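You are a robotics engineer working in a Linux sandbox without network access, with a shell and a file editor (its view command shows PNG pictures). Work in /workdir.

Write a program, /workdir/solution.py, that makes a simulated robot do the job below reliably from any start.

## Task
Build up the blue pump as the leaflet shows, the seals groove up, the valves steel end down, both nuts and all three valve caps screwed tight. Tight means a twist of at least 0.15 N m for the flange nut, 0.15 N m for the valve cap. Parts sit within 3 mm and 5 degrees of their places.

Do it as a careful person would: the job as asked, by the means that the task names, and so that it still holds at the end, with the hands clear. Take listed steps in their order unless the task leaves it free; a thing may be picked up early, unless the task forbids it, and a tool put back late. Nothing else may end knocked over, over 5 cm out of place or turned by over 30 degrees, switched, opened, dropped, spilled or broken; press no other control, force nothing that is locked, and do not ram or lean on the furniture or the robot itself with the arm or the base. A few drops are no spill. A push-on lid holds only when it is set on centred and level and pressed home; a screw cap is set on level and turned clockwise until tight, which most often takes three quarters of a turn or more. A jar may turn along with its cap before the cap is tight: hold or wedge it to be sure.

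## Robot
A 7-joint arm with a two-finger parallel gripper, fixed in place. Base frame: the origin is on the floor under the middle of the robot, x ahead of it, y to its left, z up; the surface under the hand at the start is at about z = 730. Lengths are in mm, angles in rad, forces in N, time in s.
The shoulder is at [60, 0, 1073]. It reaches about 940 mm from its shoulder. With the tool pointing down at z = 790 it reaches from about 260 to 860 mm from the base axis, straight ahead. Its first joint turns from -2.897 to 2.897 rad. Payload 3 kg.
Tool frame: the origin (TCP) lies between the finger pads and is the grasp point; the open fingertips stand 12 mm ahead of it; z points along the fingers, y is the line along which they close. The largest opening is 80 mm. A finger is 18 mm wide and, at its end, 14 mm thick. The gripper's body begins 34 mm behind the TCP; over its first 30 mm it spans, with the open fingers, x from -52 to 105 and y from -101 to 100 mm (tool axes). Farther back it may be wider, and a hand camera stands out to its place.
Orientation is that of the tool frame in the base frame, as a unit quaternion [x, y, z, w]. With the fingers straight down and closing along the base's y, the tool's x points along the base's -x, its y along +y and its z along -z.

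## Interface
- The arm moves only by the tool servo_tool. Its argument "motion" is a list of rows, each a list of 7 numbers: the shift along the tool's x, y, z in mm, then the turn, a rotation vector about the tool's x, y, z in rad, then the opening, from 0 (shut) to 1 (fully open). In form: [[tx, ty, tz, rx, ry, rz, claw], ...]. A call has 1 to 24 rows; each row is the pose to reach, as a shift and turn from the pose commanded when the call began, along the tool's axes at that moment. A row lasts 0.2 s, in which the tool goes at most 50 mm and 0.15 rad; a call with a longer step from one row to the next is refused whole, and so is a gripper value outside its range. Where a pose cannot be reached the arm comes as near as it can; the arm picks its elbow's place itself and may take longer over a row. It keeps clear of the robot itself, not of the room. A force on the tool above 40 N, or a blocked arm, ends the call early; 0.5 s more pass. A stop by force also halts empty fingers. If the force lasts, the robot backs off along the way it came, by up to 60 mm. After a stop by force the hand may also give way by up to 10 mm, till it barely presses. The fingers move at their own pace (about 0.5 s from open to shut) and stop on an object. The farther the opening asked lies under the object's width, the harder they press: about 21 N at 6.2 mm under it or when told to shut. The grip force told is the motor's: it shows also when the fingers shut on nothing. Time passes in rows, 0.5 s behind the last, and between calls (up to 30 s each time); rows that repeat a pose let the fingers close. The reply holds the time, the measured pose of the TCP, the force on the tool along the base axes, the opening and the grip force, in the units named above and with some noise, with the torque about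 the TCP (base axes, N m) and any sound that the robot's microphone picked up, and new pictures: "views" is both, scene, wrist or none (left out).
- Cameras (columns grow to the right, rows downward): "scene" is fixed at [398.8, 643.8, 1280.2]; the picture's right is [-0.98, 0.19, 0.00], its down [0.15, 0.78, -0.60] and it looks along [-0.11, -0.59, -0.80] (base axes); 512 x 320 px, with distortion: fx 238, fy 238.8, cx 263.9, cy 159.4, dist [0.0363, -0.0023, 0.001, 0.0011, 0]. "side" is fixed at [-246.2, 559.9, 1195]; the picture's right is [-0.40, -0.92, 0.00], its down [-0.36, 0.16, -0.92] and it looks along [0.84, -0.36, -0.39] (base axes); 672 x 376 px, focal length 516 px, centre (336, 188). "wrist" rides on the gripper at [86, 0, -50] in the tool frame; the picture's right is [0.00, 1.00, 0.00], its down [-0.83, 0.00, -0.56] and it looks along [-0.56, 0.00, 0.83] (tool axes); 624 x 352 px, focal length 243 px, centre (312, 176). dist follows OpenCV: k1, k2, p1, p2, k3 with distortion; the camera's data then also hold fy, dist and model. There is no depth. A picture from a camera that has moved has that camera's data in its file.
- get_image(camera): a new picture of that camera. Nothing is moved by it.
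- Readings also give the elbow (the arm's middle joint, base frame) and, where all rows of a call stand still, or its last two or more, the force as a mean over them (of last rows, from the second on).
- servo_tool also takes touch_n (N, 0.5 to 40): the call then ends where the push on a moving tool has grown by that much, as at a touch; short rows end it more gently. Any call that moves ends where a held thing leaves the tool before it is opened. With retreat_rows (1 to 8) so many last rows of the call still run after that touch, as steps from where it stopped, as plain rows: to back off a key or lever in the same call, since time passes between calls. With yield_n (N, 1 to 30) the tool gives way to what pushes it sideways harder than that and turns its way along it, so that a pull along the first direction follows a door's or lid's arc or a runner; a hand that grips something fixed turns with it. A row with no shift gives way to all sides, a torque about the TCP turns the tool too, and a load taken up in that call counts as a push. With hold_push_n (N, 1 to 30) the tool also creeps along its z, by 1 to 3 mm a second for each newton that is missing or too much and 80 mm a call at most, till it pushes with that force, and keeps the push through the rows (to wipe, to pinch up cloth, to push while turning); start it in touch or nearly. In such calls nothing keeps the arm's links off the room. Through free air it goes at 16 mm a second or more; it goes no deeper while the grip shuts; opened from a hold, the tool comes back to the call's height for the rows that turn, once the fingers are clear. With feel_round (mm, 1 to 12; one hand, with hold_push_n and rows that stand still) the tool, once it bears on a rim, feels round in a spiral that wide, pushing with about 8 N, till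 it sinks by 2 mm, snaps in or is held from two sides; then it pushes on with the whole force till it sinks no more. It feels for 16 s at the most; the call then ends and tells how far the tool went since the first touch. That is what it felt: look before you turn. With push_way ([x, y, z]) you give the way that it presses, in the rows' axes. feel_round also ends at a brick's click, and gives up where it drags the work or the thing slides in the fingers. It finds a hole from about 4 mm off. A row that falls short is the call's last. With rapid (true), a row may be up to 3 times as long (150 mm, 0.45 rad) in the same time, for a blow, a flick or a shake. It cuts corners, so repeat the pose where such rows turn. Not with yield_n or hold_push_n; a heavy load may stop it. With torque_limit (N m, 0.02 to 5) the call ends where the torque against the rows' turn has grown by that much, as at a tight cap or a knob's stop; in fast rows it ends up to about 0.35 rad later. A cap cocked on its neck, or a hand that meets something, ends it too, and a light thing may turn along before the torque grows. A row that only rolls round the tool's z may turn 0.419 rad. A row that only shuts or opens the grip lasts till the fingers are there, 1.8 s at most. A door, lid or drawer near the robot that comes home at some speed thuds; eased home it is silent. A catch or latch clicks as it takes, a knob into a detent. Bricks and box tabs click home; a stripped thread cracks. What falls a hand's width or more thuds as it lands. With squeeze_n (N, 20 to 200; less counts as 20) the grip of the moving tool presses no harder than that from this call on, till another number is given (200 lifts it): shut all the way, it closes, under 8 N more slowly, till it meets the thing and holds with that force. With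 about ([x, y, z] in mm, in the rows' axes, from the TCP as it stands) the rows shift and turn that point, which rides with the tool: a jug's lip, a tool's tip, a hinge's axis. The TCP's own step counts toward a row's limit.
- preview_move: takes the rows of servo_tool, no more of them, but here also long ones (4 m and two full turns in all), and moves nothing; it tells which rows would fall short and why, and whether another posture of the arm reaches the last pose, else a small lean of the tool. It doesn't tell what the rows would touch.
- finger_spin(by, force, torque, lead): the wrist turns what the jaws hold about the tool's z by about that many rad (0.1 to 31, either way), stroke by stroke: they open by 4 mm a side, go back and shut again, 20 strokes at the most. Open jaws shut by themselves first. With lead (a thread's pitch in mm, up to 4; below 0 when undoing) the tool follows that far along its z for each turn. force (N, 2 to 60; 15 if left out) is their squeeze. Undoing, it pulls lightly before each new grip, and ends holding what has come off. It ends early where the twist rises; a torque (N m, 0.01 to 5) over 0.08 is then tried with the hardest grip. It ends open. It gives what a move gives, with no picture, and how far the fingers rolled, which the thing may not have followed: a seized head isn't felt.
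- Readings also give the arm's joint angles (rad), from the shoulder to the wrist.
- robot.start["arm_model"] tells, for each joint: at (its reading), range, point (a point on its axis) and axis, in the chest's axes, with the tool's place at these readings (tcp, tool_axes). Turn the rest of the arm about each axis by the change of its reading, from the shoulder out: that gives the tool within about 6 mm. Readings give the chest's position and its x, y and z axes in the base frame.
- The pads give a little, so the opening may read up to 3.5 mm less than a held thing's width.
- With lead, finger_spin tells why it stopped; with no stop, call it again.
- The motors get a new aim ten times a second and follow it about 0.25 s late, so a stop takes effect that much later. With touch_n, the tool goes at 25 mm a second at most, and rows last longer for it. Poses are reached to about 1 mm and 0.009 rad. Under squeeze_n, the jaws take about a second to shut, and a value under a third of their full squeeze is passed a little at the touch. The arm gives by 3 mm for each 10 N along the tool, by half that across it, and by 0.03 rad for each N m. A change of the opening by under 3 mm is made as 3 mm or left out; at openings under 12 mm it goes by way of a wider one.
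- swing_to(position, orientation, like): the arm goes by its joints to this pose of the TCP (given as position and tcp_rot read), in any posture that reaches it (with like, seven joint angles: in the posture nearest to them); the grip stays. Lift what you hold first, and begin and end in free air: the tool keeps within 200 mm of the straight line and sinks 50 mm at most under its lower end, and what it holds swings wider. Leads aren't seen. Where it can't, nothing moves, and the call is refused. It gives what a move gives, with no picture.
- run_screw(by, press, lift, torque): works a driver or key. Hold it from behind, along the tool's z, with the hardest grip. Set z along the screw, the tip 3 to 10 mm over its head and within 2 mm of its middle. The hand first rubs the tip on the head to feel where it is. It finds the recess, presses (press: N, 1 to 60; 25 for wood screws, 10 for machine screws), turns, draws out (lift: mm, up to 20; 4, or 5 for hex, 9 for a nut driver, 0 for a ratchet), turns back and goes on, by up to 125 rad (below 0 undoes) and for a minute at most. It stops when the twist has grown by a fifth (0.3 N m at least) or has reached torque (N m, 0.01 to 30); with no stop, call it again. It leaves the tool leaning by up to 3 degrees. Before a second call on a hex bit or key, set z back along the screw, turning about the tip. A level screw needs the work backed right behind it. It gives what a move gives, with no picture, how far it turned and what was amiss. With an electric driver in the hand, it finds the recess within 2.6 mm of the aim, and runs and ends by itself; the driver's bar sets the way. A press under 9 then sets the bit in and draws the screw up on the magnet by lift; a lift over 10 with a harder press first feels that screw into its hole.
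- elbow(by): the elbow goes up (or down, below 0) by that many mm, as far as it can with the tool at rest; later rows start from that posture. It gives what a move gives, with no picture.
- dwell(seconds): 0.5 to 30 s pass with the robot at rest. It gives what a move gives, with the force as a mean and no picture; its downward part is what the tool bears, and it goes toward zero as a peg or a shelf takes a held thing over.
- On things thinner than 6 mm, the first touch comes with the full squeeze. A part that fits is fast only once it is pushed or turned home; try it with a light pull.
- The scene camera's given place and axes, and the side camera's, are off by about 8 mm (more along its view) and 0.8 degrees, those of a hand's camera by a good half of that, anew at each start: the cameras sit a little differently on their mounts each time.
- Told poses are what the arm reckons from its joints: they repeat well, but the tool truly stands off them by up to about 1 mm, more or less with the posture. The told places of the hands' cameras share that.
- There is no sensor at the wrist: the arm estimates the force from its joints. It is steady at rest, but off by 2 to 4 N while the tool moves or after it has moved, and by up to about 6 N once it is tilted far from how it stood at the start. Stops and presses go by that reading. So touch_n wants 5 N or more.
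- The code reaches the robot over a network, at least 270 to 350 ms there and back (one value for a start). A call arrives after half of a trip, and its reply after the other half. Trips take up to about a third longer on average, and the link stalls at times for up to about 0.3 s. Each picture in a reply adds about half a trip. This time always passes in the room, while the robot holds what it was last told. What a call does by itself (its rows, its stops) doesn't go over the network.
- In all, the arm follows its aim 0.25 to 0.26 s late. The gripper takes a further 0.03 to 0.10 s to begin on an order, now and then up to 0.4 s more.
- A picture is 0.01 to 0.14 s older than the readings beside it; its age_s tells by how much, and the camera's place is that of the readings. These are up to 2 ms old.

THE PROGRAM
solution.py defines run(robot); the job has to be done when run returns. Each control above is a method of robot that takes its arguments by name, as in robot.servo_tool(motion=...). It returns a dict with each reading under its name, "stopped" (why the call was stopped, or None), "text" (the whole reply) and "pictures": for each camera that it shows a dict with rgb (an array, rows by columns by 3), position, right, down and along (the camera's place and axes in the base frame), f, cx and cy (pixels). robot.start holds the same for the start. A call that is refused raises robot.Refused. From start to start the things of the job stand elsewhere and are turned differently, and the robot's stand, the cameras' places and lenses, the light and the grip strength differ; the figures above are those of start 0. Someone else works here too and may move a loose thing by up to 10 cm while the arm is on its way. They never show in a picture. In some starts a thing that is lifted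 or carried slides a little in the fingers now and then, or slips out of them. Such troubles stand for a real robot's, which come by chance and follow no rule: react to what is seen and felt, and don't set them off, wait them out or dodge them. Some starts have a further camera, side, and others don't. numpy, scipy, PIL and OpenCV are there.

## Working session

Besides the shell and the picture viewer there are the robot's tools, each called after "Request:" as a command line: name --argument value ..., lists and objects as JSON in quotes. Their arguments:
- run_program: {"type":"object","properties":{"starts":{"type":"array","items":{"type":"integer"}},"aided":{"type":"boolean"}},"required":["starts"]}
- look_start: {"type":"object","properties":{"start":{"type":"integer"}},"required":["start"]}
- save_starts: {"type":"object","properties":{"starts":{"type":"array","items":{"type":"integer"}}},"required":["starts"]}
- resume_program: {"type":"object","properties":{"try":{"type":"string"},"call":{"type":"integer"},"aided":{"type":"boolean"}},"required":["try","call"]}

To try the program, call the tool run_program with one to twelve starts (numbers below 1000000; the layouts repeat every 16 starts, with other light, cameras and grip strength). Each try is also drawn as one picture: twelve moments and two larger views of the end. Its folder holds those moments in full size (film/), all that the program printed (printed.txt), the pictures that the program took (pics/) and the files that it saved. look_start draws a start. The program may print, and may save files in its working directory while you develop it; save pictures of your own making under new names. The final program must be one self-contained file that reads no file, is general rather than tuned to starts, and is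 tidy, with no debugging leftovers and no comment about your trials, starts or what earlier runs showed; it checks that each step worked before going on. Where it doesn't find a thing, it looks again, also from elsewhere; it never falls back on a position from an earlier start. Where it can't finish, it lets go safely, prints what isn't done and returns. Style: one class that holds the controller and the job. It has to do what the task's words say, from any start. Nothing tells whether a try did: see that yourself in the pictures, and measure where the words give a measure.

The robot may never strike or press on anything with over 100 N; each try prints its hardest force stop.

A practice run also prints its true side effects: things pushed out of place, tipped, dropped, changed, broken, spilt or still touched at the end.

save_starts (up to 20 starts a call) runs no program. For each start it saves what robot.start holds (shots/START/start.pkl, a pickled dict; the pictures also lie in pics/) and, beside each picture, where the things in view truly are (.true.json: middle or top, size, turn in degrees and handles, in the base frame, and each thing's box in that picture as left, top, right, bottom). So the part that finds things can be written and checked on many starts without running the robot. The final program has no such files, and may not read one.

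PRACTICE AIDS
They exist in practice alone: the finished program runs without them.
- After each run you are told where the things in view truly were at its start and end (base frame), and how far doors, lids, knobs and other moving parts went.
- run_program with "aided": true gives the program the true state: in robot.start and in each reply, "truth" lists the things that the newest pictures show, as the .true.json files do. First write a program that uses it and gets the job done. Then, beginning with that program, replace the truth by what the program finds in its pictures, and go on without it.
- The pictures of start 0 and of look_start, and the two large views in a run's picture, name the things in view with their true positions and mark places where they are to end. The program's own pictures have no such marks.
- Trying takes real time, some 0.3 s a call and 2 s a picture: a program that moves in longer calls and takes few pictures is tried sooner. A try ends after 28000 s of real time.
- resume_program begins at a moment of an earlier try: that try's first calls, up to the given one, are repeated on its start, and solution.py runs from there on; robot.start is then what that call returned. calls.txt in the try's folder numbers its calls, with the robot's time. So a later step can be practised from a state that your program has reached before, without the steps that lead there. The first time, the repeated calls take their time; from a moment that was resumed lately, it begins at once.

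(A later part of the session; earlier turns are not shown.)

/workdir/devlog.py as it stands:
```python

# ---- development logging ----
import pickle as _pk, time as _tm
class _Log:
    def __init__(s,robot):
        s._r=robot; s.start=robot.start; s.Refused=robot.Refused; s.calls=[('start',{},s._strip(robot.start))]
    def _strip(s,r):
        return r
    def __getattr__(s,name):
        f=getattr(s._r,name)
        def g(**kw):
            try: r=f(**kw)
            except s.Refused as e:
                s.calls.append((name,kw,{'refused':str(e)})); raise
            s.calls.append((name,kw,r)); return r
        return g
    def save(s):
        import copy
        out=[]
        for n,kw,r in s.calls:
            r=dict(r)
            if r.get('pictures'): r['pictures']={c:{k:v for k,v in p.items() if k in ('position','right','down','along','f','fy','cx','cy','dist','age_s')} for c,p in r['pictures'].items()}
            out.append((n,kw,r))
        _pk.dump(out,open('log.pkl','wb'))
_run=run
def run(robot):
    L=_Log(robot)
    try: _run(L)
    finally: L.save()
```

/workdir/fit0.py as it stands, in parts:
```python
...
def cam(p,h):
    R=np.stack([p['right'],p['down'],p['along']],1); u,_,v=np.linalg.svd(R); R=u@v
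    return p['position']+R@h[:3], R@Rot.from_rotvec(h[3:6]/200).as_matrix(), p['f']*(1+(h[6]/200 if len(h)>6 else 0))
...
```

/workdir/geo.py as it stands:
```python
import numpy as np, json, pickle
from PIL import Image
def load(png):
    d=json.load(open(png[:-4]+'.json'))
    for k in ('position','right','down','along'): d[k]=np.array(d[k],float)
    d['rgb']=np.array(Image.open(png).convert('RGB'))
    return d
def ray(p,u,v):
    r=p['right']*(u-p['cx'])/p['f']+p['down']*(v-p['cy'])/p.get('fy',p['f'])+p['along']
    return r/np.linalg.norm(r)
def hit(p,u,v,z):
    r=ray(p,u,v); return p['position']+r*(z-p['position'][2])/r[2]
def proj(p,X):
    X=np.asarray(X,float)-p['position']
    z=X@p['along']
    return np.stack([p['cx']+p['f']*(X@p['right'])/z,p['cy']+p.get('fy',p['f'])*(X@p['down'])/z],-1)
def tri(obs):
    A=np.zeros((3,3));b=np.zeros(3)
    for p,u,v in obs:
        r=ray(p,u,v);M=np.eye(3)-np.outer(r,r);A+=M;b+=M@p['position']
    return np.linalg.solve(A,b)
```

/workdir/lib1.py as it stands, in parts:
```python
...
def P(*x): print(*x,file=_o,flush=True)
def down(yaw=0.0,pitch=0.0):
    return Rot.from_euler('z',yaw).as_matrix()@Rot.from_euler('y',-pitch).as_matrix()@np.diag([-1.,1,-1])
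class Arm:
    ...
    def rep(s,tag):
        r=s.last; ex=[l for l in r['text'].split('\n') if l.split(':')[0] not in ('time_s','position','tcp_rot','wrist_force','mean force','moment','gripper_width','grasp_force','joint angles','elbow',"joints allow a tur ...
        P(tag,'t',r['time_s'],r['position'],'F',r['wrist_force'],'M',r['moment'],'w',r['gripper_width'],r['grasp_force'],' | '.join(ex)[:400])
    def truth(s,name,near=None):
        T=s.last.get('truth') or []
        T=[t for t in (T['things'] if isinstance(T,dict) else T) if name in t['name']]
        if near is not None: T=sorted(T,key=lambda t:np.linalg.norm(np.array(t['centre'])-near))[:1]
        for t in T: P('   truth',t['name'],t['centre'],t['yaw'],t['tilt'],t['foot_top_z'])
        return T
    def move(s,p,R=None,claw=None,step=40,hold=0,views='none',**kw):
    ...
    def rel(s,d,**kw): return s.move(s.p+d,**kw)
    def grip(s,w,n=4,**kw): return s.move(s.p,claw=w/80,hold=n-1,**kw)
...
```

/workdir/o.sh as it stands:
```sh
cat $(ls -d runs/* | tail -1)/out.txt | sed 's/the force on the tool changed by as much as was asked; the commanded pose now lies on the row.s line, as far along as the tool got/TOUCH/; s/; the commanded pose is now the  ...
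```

View /workdir/v/a.png

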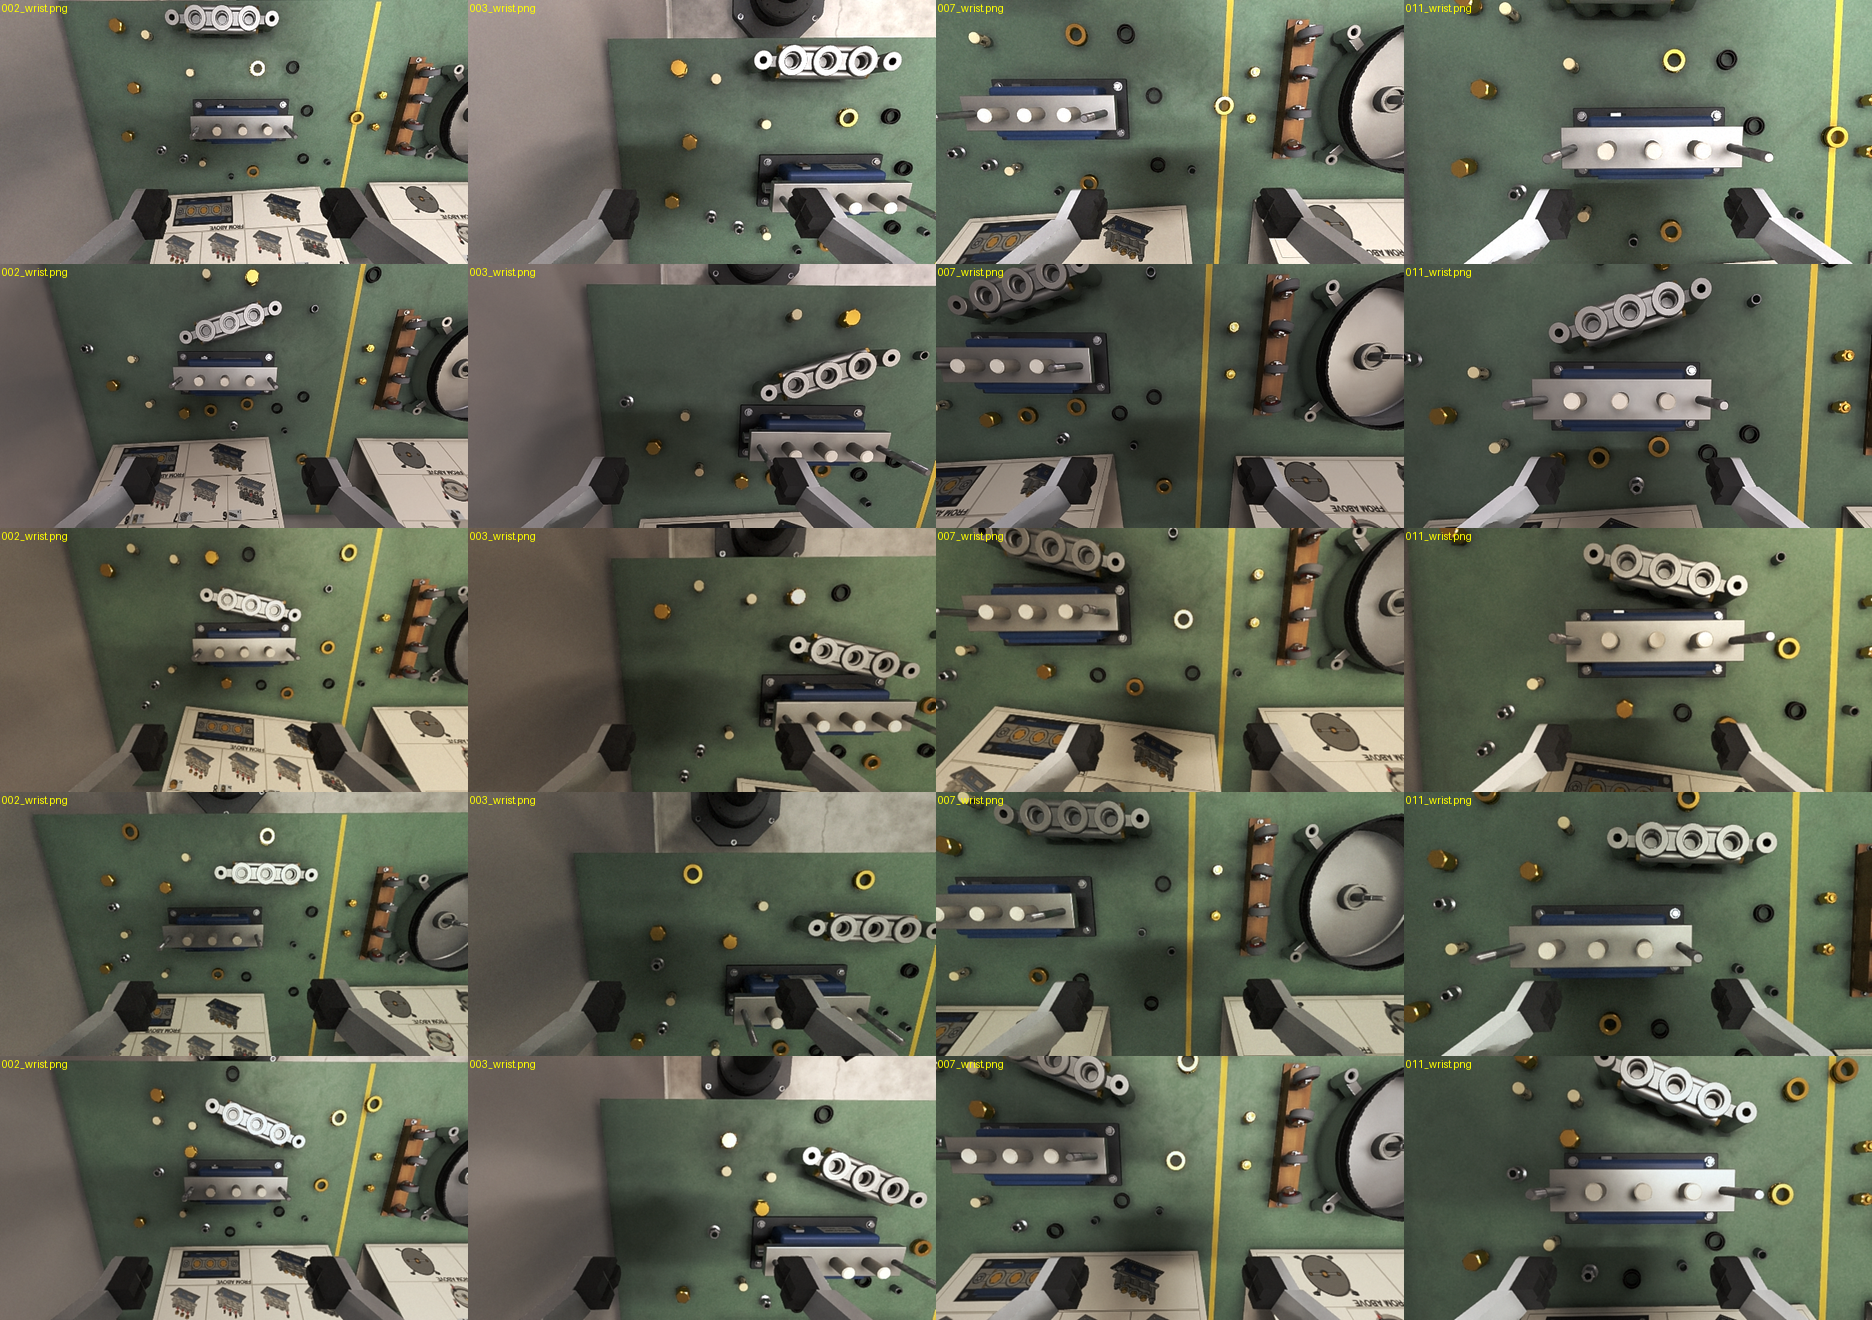

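```bash
cd /workdir && cat > t3.py <<'E'
import numpy as np, cv2, glob
from geo import load
rows=[]
for s,i in ((0,6),(2,6),(4,3),(8,6),(3,4),(5,2)):
    p=load(sorted(glob.glob(f'runs/005_start{s}/pics/*wrist.png'))[i])
    f=cv2.GaussianBlur(p['rgb'].astype(np.float32),(0,0),.8)+4
    L=np.log(f); a=L[...,1]-L[...,0]; b=L[...,1]-L[...,2]
    m=(a>.1)&(b>.1); print(s,np.median(a[m]),np.median(b[m]),np.percentile(f[m][:,1],[2,50,98]))
    for lo,hi in ((0,50),(50,80),(80,120),(120,255)):
        k=m&(f[...,1]>lo)&(f[...,1]<=hi)
        if k.sum()>50: print('   ',lo,hi,k.sum(),np.round(np.percentile(a[k],[5,50,95]),2),np.round(np.percentile(b[k],[5,50,95]),2))
    g=lambda x:np.repeat(np.clip(128+x*300,0,255).astype(np.uint8)[...,None],3,2)
    rows.append(np.hstack([p['rgb'],g(a),g(b)]))
cv2.imwrite('v/a.png',np.vstack(rows[:4])[...,::-1])
E
python3 t3.py
```

```text
0 0.15733242 0.16116476 [ 65.09642822 112.87047195 162.04935272]
    0 50 360 [0.1  0.12 0.17] [0.1  0.14 0.2 ]
    50 80 7720 [0.1  0.12 0.16] [0.11 0.15 0.18]
    80 120 53773 [0.11 0.15 0.18] [0.12 0.15 0.18]
    120 255 44691 [0.14 0.16 0.2 ] [0.15 0.17 0.2 ]
2 0.13228226 0.1517024 [ 56.05453796  98.61422729 145.25542236]
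    0 50 818 [0.1  0.12 0.14] [0.11 0.13 0.16]
    50 80 10525 [0.1  0.11 0.14] [0.1  0.13 0.15]
    80 120 65059 [0.11 0.13 0.16] [0.12 0.15 0.18]
    120 255 21567 [0.12 0.14 0.15] [0.15 0.17 0.19]
4 0.119016886 0.28675795 [ 49.63578636 111.46769714 155.53029205]
    0 50 768 [0.1  0.11 0.13] [0.24 0.27 0.34]
    50 80 5035 [0.1  0.11 0.12] [0.22 0.24 0.26]
    80 120 15265 [0.1  0.11 0.14] [0.23 0.26 0.3 ]
    120 255 15902 [0.11 0.13 0.15] [0.29 0.31 0.33]
8 0.14909816 0.20742774 [ 46.3183268   96.98124695 157.32118317]
    0 50 4716 [0.11 0.13 0.15] [0.14 0.18 0.21]
    50 80 25860 [0.11 0.13 0.16] [0.14 0.17 0.19]
    80 120 51108 [0.13 0.17 0.2 ] [0.18 0.22 0.24]
    120 255 34660 [0.12 0.15 0.18] [0.19 0.21 0.24]
3 0.1361103 0.18872356 [ 75.87832397 112.74370575 179.59390137]
    50 80 4146 [0.1  0.11 0.13] [0.14 0.16 0.19]
    80 120 59608 [0.11 0.13 0.17] [0.15 0.18 0.22]
    120 255 55654 [0.11 0.14 0.18] [0.17 0.2  0.23]
5 0.11949396 0.2910447 [ 92.87654266 138.67909241 170.0533844 ]
    0 50 123 [0.1  0.12 0.15] [0.2  0.28 0.32]
    50 80 284 [0.1  0.11 0.13] [0.25 0.27 0.3 ]
    80 120 12894 [0.1  0.11 0.14] [0.25 0.27 0.31]
    120 255 31760 [0.1  0.12 0.15] [0.27 0.3  0.32]
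```

View /workdir/v/a.png

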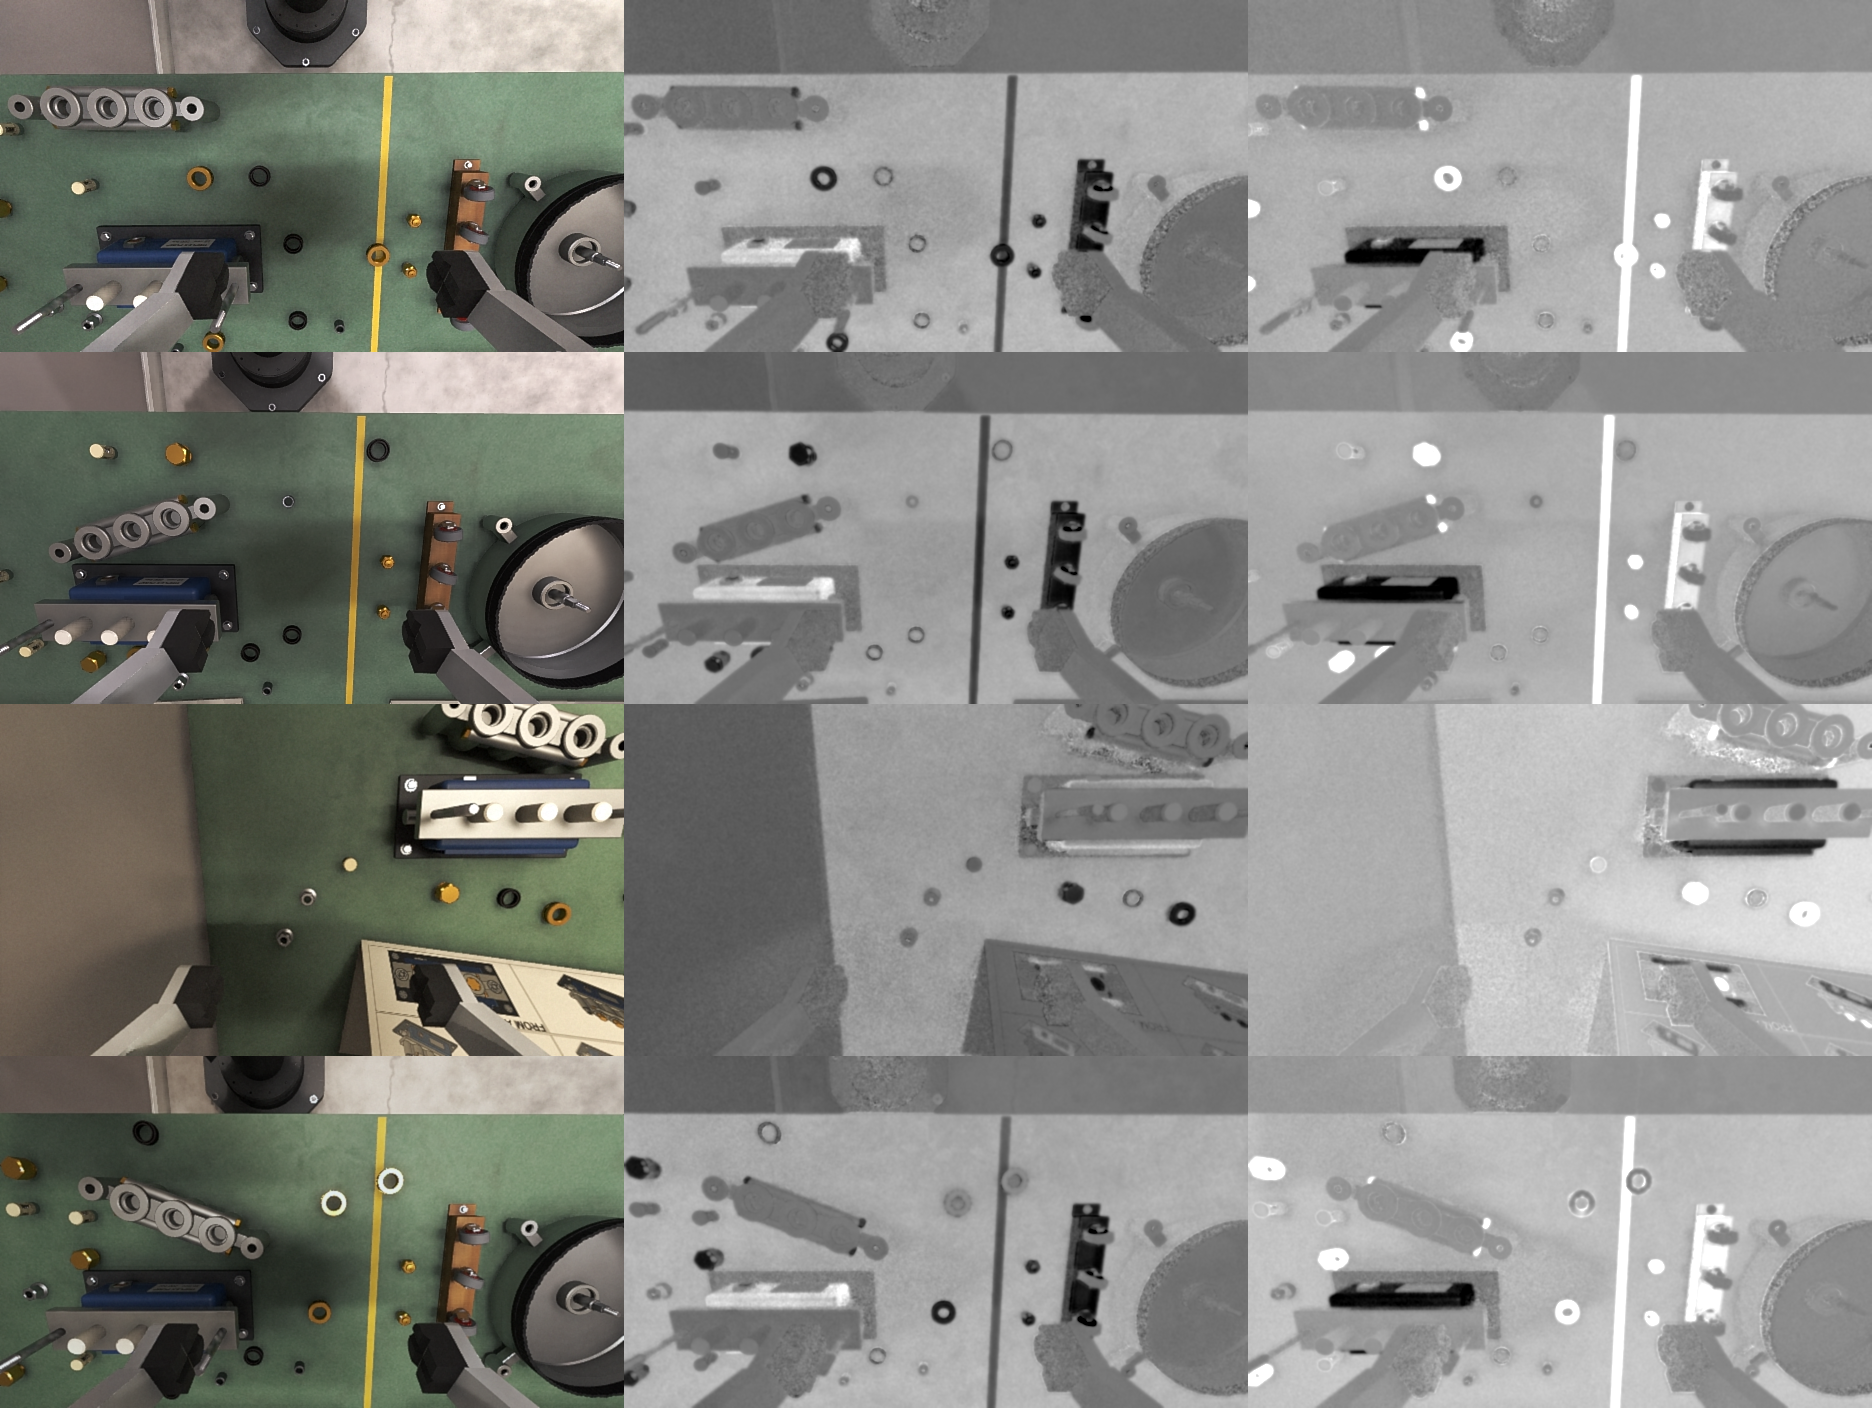

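```bash
cd /workdir && cat > exp.py <<'E'
def run(robot):
    a=Arm(robot)
    R0=down(np.radians(79))
    for z in (789,786,783,780,777,774):
        a.move([483.5,-130,z],R0,step=3,touch_n=8,claw=.8)
        a.grip(0); a.rep(f'grip {z}'); a.grip(64,views='wrist'); a.truth('head')
    for roll,z in ((10,768),(-15,768),(-20,766)):
        R=R0@Rot.from_euler('x',np.radians(roll)).as_matrix(); P(R[:,2])
        if R[0,2]<0: continue
        a.move([483.5,-130,800],R,step=3,claw=1)
        a.move([483.5,-130,z],R,step=2,touch_n=8); a.rep('down')
        a.grip(0,views='wrist'); a.rep(f'grip {roll}'); a.truth('head')
        a.rel([0,0,30],step=5,views='wrist'); a.rep('lift'); a.truth('head')
        a.rel([0,0,-30],step=2,touch_n=8,views='wrist'); a.rep('down'); a.truth('head')
        a.grip(80,views='wrist'); a.truth('head')
    for roll,z in ((15,768),(20,766)):
        R=R0@Rot.from_euler('x',np.radians(roll)).as_matrix(); P(R[:,2])
        if R[0,2]<0: continue
        a.move([483.5,-130,800],R,step=3,claw=1)
        a.move([483.5,-130,z],R,step=2,touch_n=8); a.rep('down')
        a.grip(0,views='wrist'); a.rep(f'grip {roll}'); a.truth('head')
        a.rel([0,0,30],step=5,views='wrist'); a.rep('lift'); a.truth('head')
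        a.rel([0,0,-30],step=2,touch_n=8,views='wrist'); a.rep('down'); a.truth('head')
        a.grip(80,views='wrist'); a.truth('head')
E
cat lib1.py exp.py devlog.py > solution.py; python3 - <<'E'
import json,glob,numpy as np
D=[json.load(open(f)) for f in glob.glob('/workdir/v/cal*.json')]
for k in D[0]: print(k,np.round(np.median([d[k] for d in D]),2),np.round(np.std([d[k] for d in D]),2),end=' | ')
E
```

```text
z 792.04 0.65 | ta 24.16 0.1 | tb 106.12 0.18 | tt 12.32 0.57 | ba 52.03 0.08 | bb 112.06 0.18 | bz -57.27 0.34 | bt 4.64 0.45 | ps 50.02 0.05 | pz 26.66 0.2 | pr 9.01 0.04 | ss 92.06 0.11 | sr 4.81 0.03 | bias 0.0 0.0 | h0 0.29 2.51 | h1 -1.01 2.82 | h2 0.23 6.22 | h3 0.29 1.5 | h4 0.25 1.04 | h5 0.42 1.24 | h6 0.34 0.45 | x 488.28 71.54 | y 133.3 359.13 | th 39.35 65.15 | 
```

Request:
resume_program --try "014_start1" --call 193 --aided true

```text
start 1: the program ran to its end; ended at 438 s after 36 calls; force stops 1, the hardest at 40 N; side effects: none; picture: runs/020_start1/film.png
truly, at the start (base frame, mm): alloy pump head middle [484.0, -130.0, 755.0], turned 79.0 degrees; hollow dowel middle [572.0, 179.0, 736.0], turned 87.0 degrees; hollow dowel middle [471.0, 7.0, 736.0], turned -151.0 degrees; seal retainer middle [492.0, 94.0, 735.0], turned -165.0 degrees; cup seal middle [397.0, -13.0, 734.0], turned -1.0 degrees; cage valve middle [637.0, -318.0, 742.0], turned -132.0 degrees; seal retainer middle [400.0, 221.0, 735.0], turned -44.0 degrees; cup seal middle [713.0, 252.0, 734.0], turned 155.0 degrees; cage valve middle [662.0, -228.0, 742.0], turned -175.0 degrees; seal retainer middle [685.0, 79.0, 735.0], turned 40.0 degrees; cup seal middle [618.0, 194.0, 734.0], turned 13.0 degrees; cage valve middle [706.0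, -166.0, 742.0], turned -68.0 degrees; flange nut middle [775.0, -242.0, 737.0], turned -50.0 degrees; flange nut middle [705.0, -10.0, 737.0], turned -148.0 degrees; valve cap middle [489.0, -274.0, 739.0], turned 167.0 degrees; valve cap middle [609.0, -255.0, 739.0], turned -133.0 degrees
truly, at the end (base frame, mm): alloy pump head middle [487.0, -130.0, 755.0], turned 79.0 degrees; hollow dowel middle [595.0, 22.0, 800.0], turned 87.0 degrees; hollow dowel middle [595.0, -162.0, 800.0], turned -179.0 degrees; seal retainer middle [595.0, -20.0, 799.0], turned -105.0 degrees; cup seal middle [595.0, -120.0, 808.0], turned -89.0 degrees; seal retainer middle [595.0, -70.0, 799.0], turned -9.0 degrees; cup seal middle [595.0, -70.0, 808.0], turned -143.0 degrees; cage valve middle [662.0, -228.0, 742.0], turned -175.0 degrees; seal retainer middle [595.0, -120.0, 799.0], turned -54.0 degrees; cup seal middle [595.0, -20.0, 808.0], turned 97.0 degrees; cage valve middle [706.0, -166.0, 742.0], turned -68.0 degrees; flange nut middle [775.0, -242.0, 737.0], turned -50.0 degrees; flange nut middle [705.0, -10.0, 737.0], turned -148.0 degrees; valve cap middle [609.0, -255.0, 739.0], turned -133.0 degrees; valve cap middle [700.0, -62.0, 739.0], turned -178.0 degrees; brass jet middle [535.0, 251.0, 740.0], turned -90.0 degrees
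```

```bash
cd /workdir && sh o.sh | sed 's/stops so far: 1, the hardest at 40 N//'
```

```text
grip 789 t 358.5 [482.9, -129.9, 788.5] F [-0.6, -3.0, -0.3] M [0.21, 0.09, 0.08] w 41.5 39.8 
   truth alloy pump head [483.0, -129.0, 755.0] 79.0 0 [730.0, 779.0]
grip 786 t 363.6 [483.0, -130.3, 786.0] F [0.9, -3.0, -0.4] M [0.32, 0.2, 0.17] w 41.8 40.0 
   truth alloy pump head [483.0, -129.0, 755.0] 79.0 0 [730.0, 779.0]
grip 783 t 368.1 [482.2, -129.8, 784.2] F [1.0, -2.5, -0.2] M [0.15, 0.3, -0.03] w 42.0 39.9 stops so far: 2, the hardest at 40 N | stopped in row 2: the force on the tool passed its limit at 40 N (the readings are from after the stop)
   truth alloy pump head [482.0, -129.0, 755.0] 79.0 0 [730.0, 779.0]
grip 780 t 373.1 [483.4, -130.2, 779.9] F [-0.8, -3.9, 0.9] M [0.33, 0.12, 0.06] w 46.8 39.5 stops so far: 2, the hardest at 40 N
   truth alloy pump head [483.0, -129.0, 755.0] 79.0 0 [730.0, 779.0]
grip 777 t 378.3 [483.3, -130.5, 777.1] F [-0.4, -3.9, 1.4] M [0.48, 0.04, 0.21] w 47.2 40.6 stops so far: 2, the hardest at 40 N
   truth alloy pump head [483.0, -129.0, 755.0] 79.0 0 [730.0, 779.0]
grip 774 t 383.1 [482.9, -130.2, 774.1] F [0.2, -2.7, 1.3] M [0.42, 0.21, 0.16] w 47.2 40.6 stops so far: 2, the hardest at 40 N
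   truth alloy pump head [483.0, -129.0, 755.0] 79.0 0 [730.0, 779.0]
[ 0.2 -0.  -1. ]
down t 391.8 [483.4, -130.4, 768.1] F [-0.3, -1.7, 0.6] M [0.11, 0.07, 0.1] w 80.0 0.1 stops so far: 2, the hardest at 40 N
grip 10 t 393.8 [483.1, -130.3, 768.2] F [-0.7, -1.3, 0.6] M [-0.06, 0.05, 0.06] w 46.8 40.0 stops so far: 2, the hardest at 40 N
   truth alloy pump head [483.0, -129.0, 755.0] 79.0 0 [730.0, 779.0]
lift t 396.0 [483.6, -130.5, 797.8] F [0.0, -2.1, -5.7] M [0.18, 0.09, -0.15] w 46.8 39.9 stops so far: 2, the hardest at 40 N
   truth alloy pump head [484.0, -129.0, 784.0] 79.0 0 [760.0, 809.0]
down t 399.9 [484.1, -130.5, 768.2] F [0.1, -3.0, -5.6] M [0.19, 0.07, 0.14] w 46.8 39.7 stops so far: 2, the hardest at 40 N
   truth alloy pump head [484.0, -129.0, 755.0] 79.0 0 [730.0, 779.0]
   truth alloy pump head [484.0, -129.0, 755.0] 79.0 0 [730.0, 779.0]
[-0.3  0.  -1. ]
[-0.3  0.1 -0.9]
[ 0.3 -0.  -1. ]
down t 409.1 [483.8, -130.7, 767.6] F [0.5, -1.6, -1.4] M [0.12, 0.04, 0.19] w 79.8 0.0 stops so far: 2, the hardest at 40 N
grip 15 t 411.1 [483.3, -130.2, 769.0] F [-0.1, -2.2, 2.5] M [-0.07, 0.37, 0.08] w 47.0 38.9 stops so far: 2, the hardest at 40 N
   truth alloy pump head [484.0, -129.0, 755.0] 79.0 2 [730.0, 780.0]
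lift t 413.5 [483.5, -129.9, 797.9] F [-0.5, -2.2, -6.2] M [0.14, 0.06, -0.11] w 46.8 38.2 stops so far: 2, the hardest at 40 N
   truth alloy pump head [485.0, -129.0, 784.0] 79.0 3 [758.0, 810.0]
down t 418.0 [483.8, -130.6, 769.7] F [-0.6, -2.0, -5.6] M [0.1, 0.17, 0.06] w 46.8 38.8 stops so far: 2, the hardest at 40 N | stopped in row 16: TOUCH
   truth alloy pump head [485.0, -130.0, 756.0] 79.0 3 [730.0, 781.0]
   truth alloy pump head [484.0, -130.0, 755.0] 79.0 0 [730.0, 779.0]
[ 0.3 -0.1 -0.9]
down t 427.6 [484.2, -130.0, 765.6] F [-0.7, -2.6, -0.3] M [0.05, 0.0, 0.19] w 79.8 0.0 stops so far: 2, the hardest at 40 N
grip 20 t 429.4 [483.1, -130.0, 769.8] F [-2.9, -2.8, 10.1] M [0.26, 0.34, 0.02] w 47.5 39.3 stops so far: 2, the hardest at 40 N
   truth alloy pump head [485.0, -130.0, 756.0] 79.0 5 [730.0, 783.0]
lift t 431.8 [483.4, -130.1, 796.1] F [-0.5, -3.2, -6.6] M [0.32, -0.09, -0.06] w 46.8 36.6 stops so far: 2, the hardest at 40 N
   truth alloy pump head [486.0, -130.0, 781.0] 79.0 8 [754.0, 809.0]
down t 435.8 [483.9, -129.9, 772.0] F [-0.8, -2.3, -6.9] M [0.22, -0.05, 0.11] w 46.8 36.4 stops so far: 2, the hardest at 40 N | stopped in row 16: TOUCH
   truth alloy pump head [486.0, -130.0, 757.0] 79.0 8 [730.0, 785.0]
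   truth alloy pump head [487.0, -130.0, 755.0] 79.0 0 [730.0, 779.0]
```

```bash
cd /workdir && mkdir -p src && cat > src/head.py <<'E'
"""Builds up the blue triplex pump: dowels, retainers, seals, head, nuts, valves, caps."""
import math
from types import SimpleNamespace

import cv2
import numpy as np
from scipy import ndimage
from scipy.spatial.transform import Rotation

UP = np.array([0.0, 0.0, 1.0])
BENCH = 730.0
PLATE = BENCH + 64           # the pump's face that carries the plungers and the studs
PLUNGER_TOP = PLATE + 28
STUD_TOP = PLATE + 63
HEAD_HEIGHT = 49.0
HEAD_TOP = PLATE + HEAD_HEIGHT
PLUNGERS = (-50.0, 0.0, 50.0)    # places along the pump, from its middle
STUDS = (-92.0, 92.0)
FINGERTIP = 12.0             # how far the fingertips stand ahead of the TCP


def turn_z(angle):
    return Rotation.from_rotvec([0, 0, angle]).as_matrix()


def tool_axes(yaw, lean=(0, 0, 0)):
    """Fingers down and the camera looking toward `yaw`, then tipped by the rotation vector `lean`."""
    return Rotation.from_rotvec(lean).as_matrix() @ turn_z(yaw) @ np.diag([-1.0, 1.0, -1.0])


def wrap(angle):
    return (angle + math.pi) % (2 * math.pi) - math.pi


def segment(a, b, count):
    """Points and tangents along a straight edge."""
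    a, b = np.array(a, float), np.array(b, float)
    along = (np.arange(count)[:, None] + 0.5) / count
    return a + (b - a) * along, np.tile((b - a) / np.linalg.norm(b - a), (count, 1))


def circle(centre, radius, count, start=0.0, sweep=2 * math.pi):
    """Points and tangents along a level arc."""
    a = start + sweep * (np.arange(count) + 0.5) / count
    return (np.array(centre) + radius * np.stack([np.cos(a), np.sin(a), 0 * a], 1),
            np.stack([-np.sin(a), np.cos(a), 0 * a], 1))


def ramp(value, low, high):
    return np.clip((value - low) / (high - low), 0, 1)
E
cat > t4.py <<'E'
import numpy as np, cv2, glob, json, time
from geo import load
from fit0 import cam
from scipy import ndimage
def ramp(v,a,b): return np.clip((v-a)/(b-a),0,1)
def view(p,h):
    c,R,f=cam(p,h); K=np.array([[f,0,p['cx']-.5],[0,f,p['cy']-.5],[0,0,1]])
    p['P']=K@np.hstack([R.T,-R.T@c[:,None]]); p['c']=c
    f=cv2.GaussianBlur(p['rgb'].astype(np.float32),(0,0),1.0)+6
    L=np.log(f); p['a']=L[...,1]-L[...,0]; p['b']=L[...,1]-L[...,2]; p['g']=f[...,1]
    return p
def warp(p,img,o,eu,ev,z,shape,**kw):
    M=p['P']@np.array([[ev[0],eu[0],o[0]],[ev[1],eu[1],o[1]],[0,0,z],[0,0,1]])
    return cv2.warpPerspective(img,M,shape[::-1],flags=cv2.INTER_LINEAR|cv2.WARP_INVERSE_MAP,**kw)
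out=[]
for s in (0,1,2,3,4,5,6,8):
    x=json.load(open(f'v/cal{s}.json')); h=np.array([x['h%d'%i] for i in range(7)])
    V=[view(load(f),h) for f in sorted(glob.glob(f'runs/005_start{s}/pics/*wrist.png'))[1:]]
    th=x['th']/100; eu=np.array([np.cos(th),np.sin(th)]); c=np.array([x['x'],x['y']])
    if eu@c<0: eu=-eu
    ev=np.array([-eu[1],eu[0]]); res=4; shape=(211,261); o=c-420*eu-520*ev
    p=V[0]; A=warp(p,p['a'],c-150*eu-200*ev,eu*4,ev*4,730,(70,100)); B=warp(p,p['b'],c-150*eu-200*ev,eu*4,ev*4,730,(70,100))
    a0,b0=np.median(A),np.median(B); print(s,a0,b0)
    t=time.time(); Z=np.arange(2,280,4); free=np.zeros((len(Z),)+shape); seen=free.copy()
    for p in V:
        m=(np.hypot(p['a']-a0,.7*(p['b']-b0))<.065+1.0/p['g']).astype(np.uint8)
        m=cv2.erode(cv2.medianBlur(m,3),np.ones((3,3),np.uint8))
        val=np.ones_like(m); val[240:]=m[240:]
        img=np.dstack([m,val]).astype(np.float32)
        for k,z in enumerate(Z):
            if 730+z>p['c'][2]-30: break
            w=warp(p,img,o,eu*res,ev*res,730+z,shape); free[k]+=w[...,0]>.5; seen[k]+=w[...,1]>.5
    vote=np.where(free>0,-.4*np.minimum(free,3),np.minimum(seen,4)/4)
    cs=np.cumsum(vote,0); H=np.where(cs.max(0)>0,Z[cs.argmax(0)]+2,0)
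    print(time.time()-t)
    out.append(cv2.resize(cv2.applyColorMap(np.clip(H*1.5,0,255).astype(np.uint8),cv2.COLORMAP_TURBO),None,fx=1.8,fy=1.8,interpolation=cv2.INTER_NEAREST))
cv2.imwrite('v/a.png',np.vstack([np.hstack(out[:4]),np.hstack(out[4:])]))
E
python3 t4.py
```

```text
0 0.12503341 0.14172971
0.9799964427947998
1 0.12717646 0.14806585
0.8867359161376953
2 0.09055874 0.121962994
0.8510646820068359
3 0.111907005 0.1687267
0.8454861640930176
4 0.08503492 0.2330932
0.8464541435241699
5 0.07612821 0.24163336
0.8646626472473145
6 0.149877 0.1869725
0.8974740505218506
8 0.12457031 0.16367859
0.8656671047210693
```

View /workdir/v/a.png

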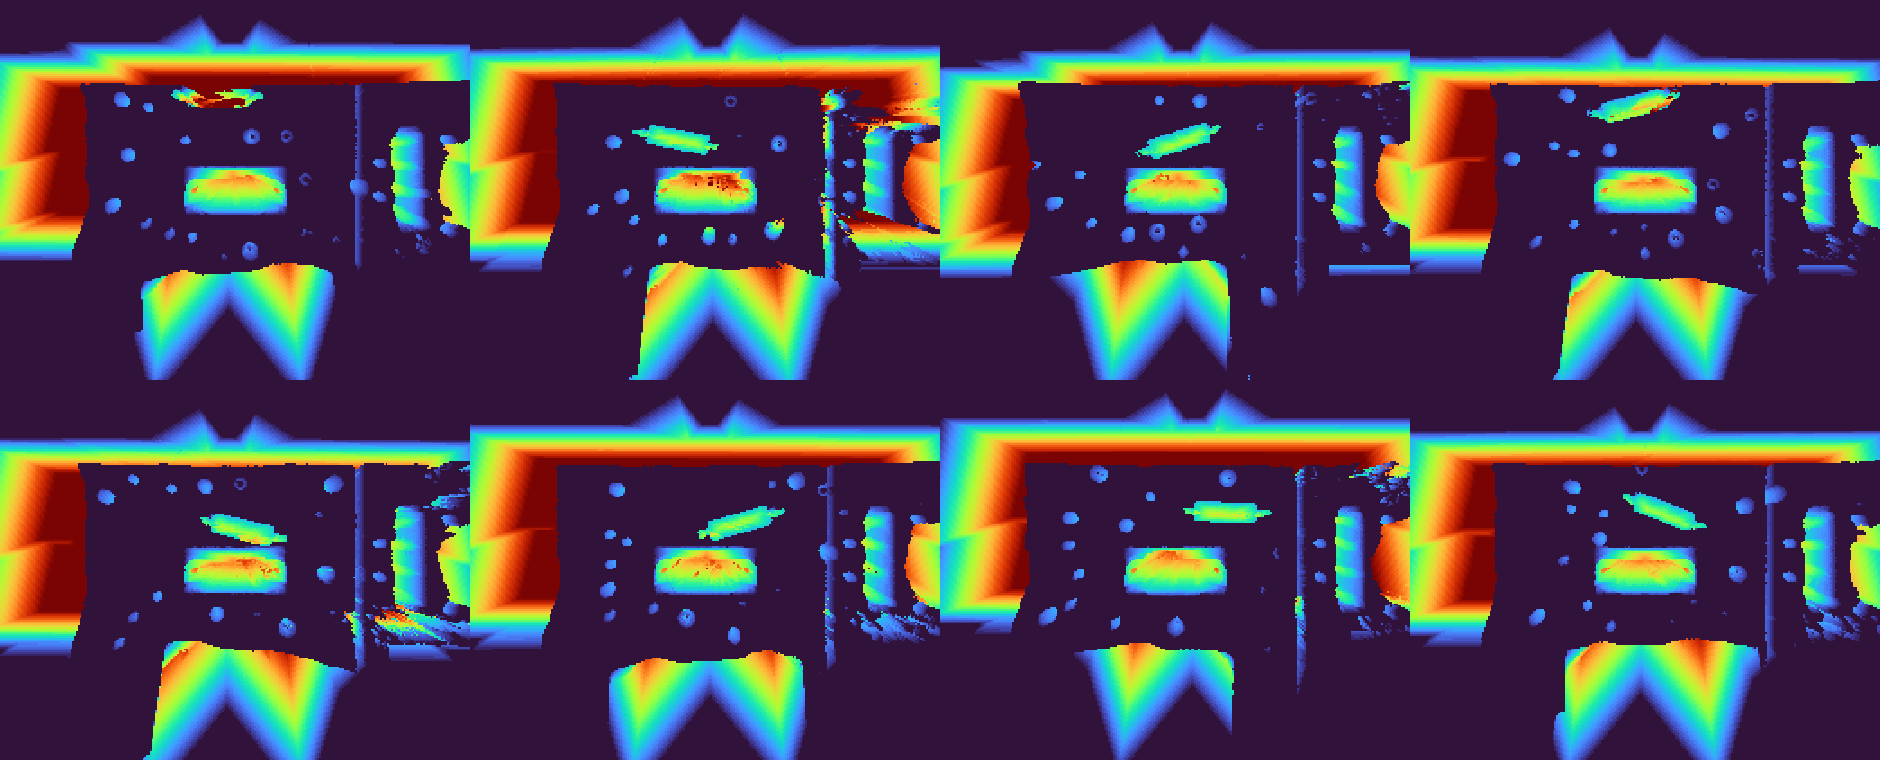

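```bash
cd /workdir && python3 - <<'E'
import pickle
for s in range(16):
    d=pickle.load(open(f'shots/{s}/start.pkl','rb')); print(s,d['position'],d['tcp_rot'],d['joint angles'])
print(d['pictures']['wrist'].keys(), d['pictures']['scene'].keys())
import json; print(json.dumps(d['arm_model'])[:1500])
E
```

```text
0 [301.0, 404.7, 1037.4] [-0.001, 1.0, -0.001, 0.0] [1.025, -0.187, 0.009, 2.374, 0.002, 0.956, 1.03]
1 [461.5, -123.2, 1032.8] [0.0, 1.0, 0.0, 0.0] [-0.01, -0.353, -0.281, 2.536, -0.117, 0.949, -0.206]
2 [399.3, -287.0, 1126.6] [0.001, 1.0, 0.001, 0.0] [0.155, -0.494, -0.744, 2.285, -0.344, 1.253, -0.412]
3 [424.8, 90.0, 1043.3] [0.0, 1.0, 0.0, 0.0] [0.227, -0.501, 0.014, 2.646, 0.007, 0.995, 0.236]
4 [129.1, 452.8, 1041.2] [0.0, 1.0, 0.0, 0.0] [1.346, -0.232, 0.072, 2.41, 0.019, 0.963, 1.403]
5 [311.8, -251.5, 1110.8] [0.0, 1.0, 0.0, 0.0] [-0.552, -0.648, -0.199, 2.564, -0.127, 1.216, -0.667]
6 [469.9, -121.5, 1055.6] [0.001, 1.0, 0.0, 0.0] [-0.141, -0.347, -0.14, 2.48, -0.056, 1.007, -0.241]
7 [498.4, -133.4, 1068.3] [0.001, 1.0, 0.001, 0.002] [0.079, -0.283, -0.354, 2.367, -0.11, 1.04, -0.208]
8 [392.3, 121.0, 1086.1] [0.0, 1.0, 0.0, 0.0] [0.358, -0.625, -0.007, 2.623, -0.005, 1.143, 0.353]
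9 [393.4, 175.6, 1051.7] [0.003, 1.0, 0.001, -0.001] [0.445, -0.508, 0.037, 2.628, 0.024, 1.021, 0.471]
10 [381.8, -64.8, 1068.4] [0.0, 1.0, 0.0, 0.0] [-0.082, -0.709, -0.108, 2.723, -0.079, 1.126, -0.131]
11 [484.5, -27.5, 1105.6] [0.0, 1.0, 0.0, 0.0] [-0.038, -0.398, -0.024, 2.396, -0.01, 1.145, -0.056]
12 [498.1, 197.2, 1098.7] [0.0, 1.0, 0.0, 0.0] [0.417, -0.222, 0.005, 2.244, 0.002, 1.119, 0.422]
13 [328.3, 338.1, 1096.3] [0.0, 1.0, 0.0, 0.0] [1.107, -0.377, -0.188, 2.395, -0.079, 1.121, 0.963]
14 [211.9, 323.7, 1033.2] [0.0, 1.0, 0.001, 0.001] [1.129, -0.552, 0.003, 2.714, 0.002, 0.979, 1.131]
15 [401.3, 86.4, 1074.8] [0.0, 1.0, 0.0, 0.0] [0.246, -0.621, 0.003, 2.651, 0.002, 1.11, 0.248]
dict_keys(['position', 'right', 'down', 'along', 'f', 'cx', 'cy', 'age_s', 'rgb']) dict_keys(['position', 'right', 'down', 'along', 'f', 'cx', 'cy', 'fy', 'dist', 'model', 'age_s', 'rgb'])
{"at": [0.24574, -0.62099, 0.00279, 2.65133, 0.00105, 1.11073, 0.24819], "range": [[-2.86234, 2.86234], [-1.72788, 1.72788], [-2.86234, 2.86234], [0.10472, 3.03687], [-2.86234, 2.86234], [-0.57596, 3.12414], [-3.64774, 2.07694]], "point": [[60.0, 0.0, 0.0], [60.0, 0.0, 0.0], [-118.3, -44.7, 257.0], [-53.3, -28.2, 305.0], [315.8, 65.2, 208.6], [315.8, 65.2, 208.6], [401.2, 86.7, 101.7]], "axis": [[0.0, 0.0, 1.0], [-0.2433, 0.97, 0.0], [-0.5643, -0.1415, 0.8133], [-0.2455, 0.9694, -0.0017], [0.869, 0.2194, -0.4436], [-0.2451, 0.9695, -0.0007], [0.0006, -0.0005, -1.0]], "slides": [false, false, false, false, false, false, false], "tcp": [401.3, 86.6, 1.7], "tool_axes": [[-1.0, 0.0007, -0.0006], [0.0007, 1.0, -0.0005], [0.0006, -0.0005, -1.0]]}
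```

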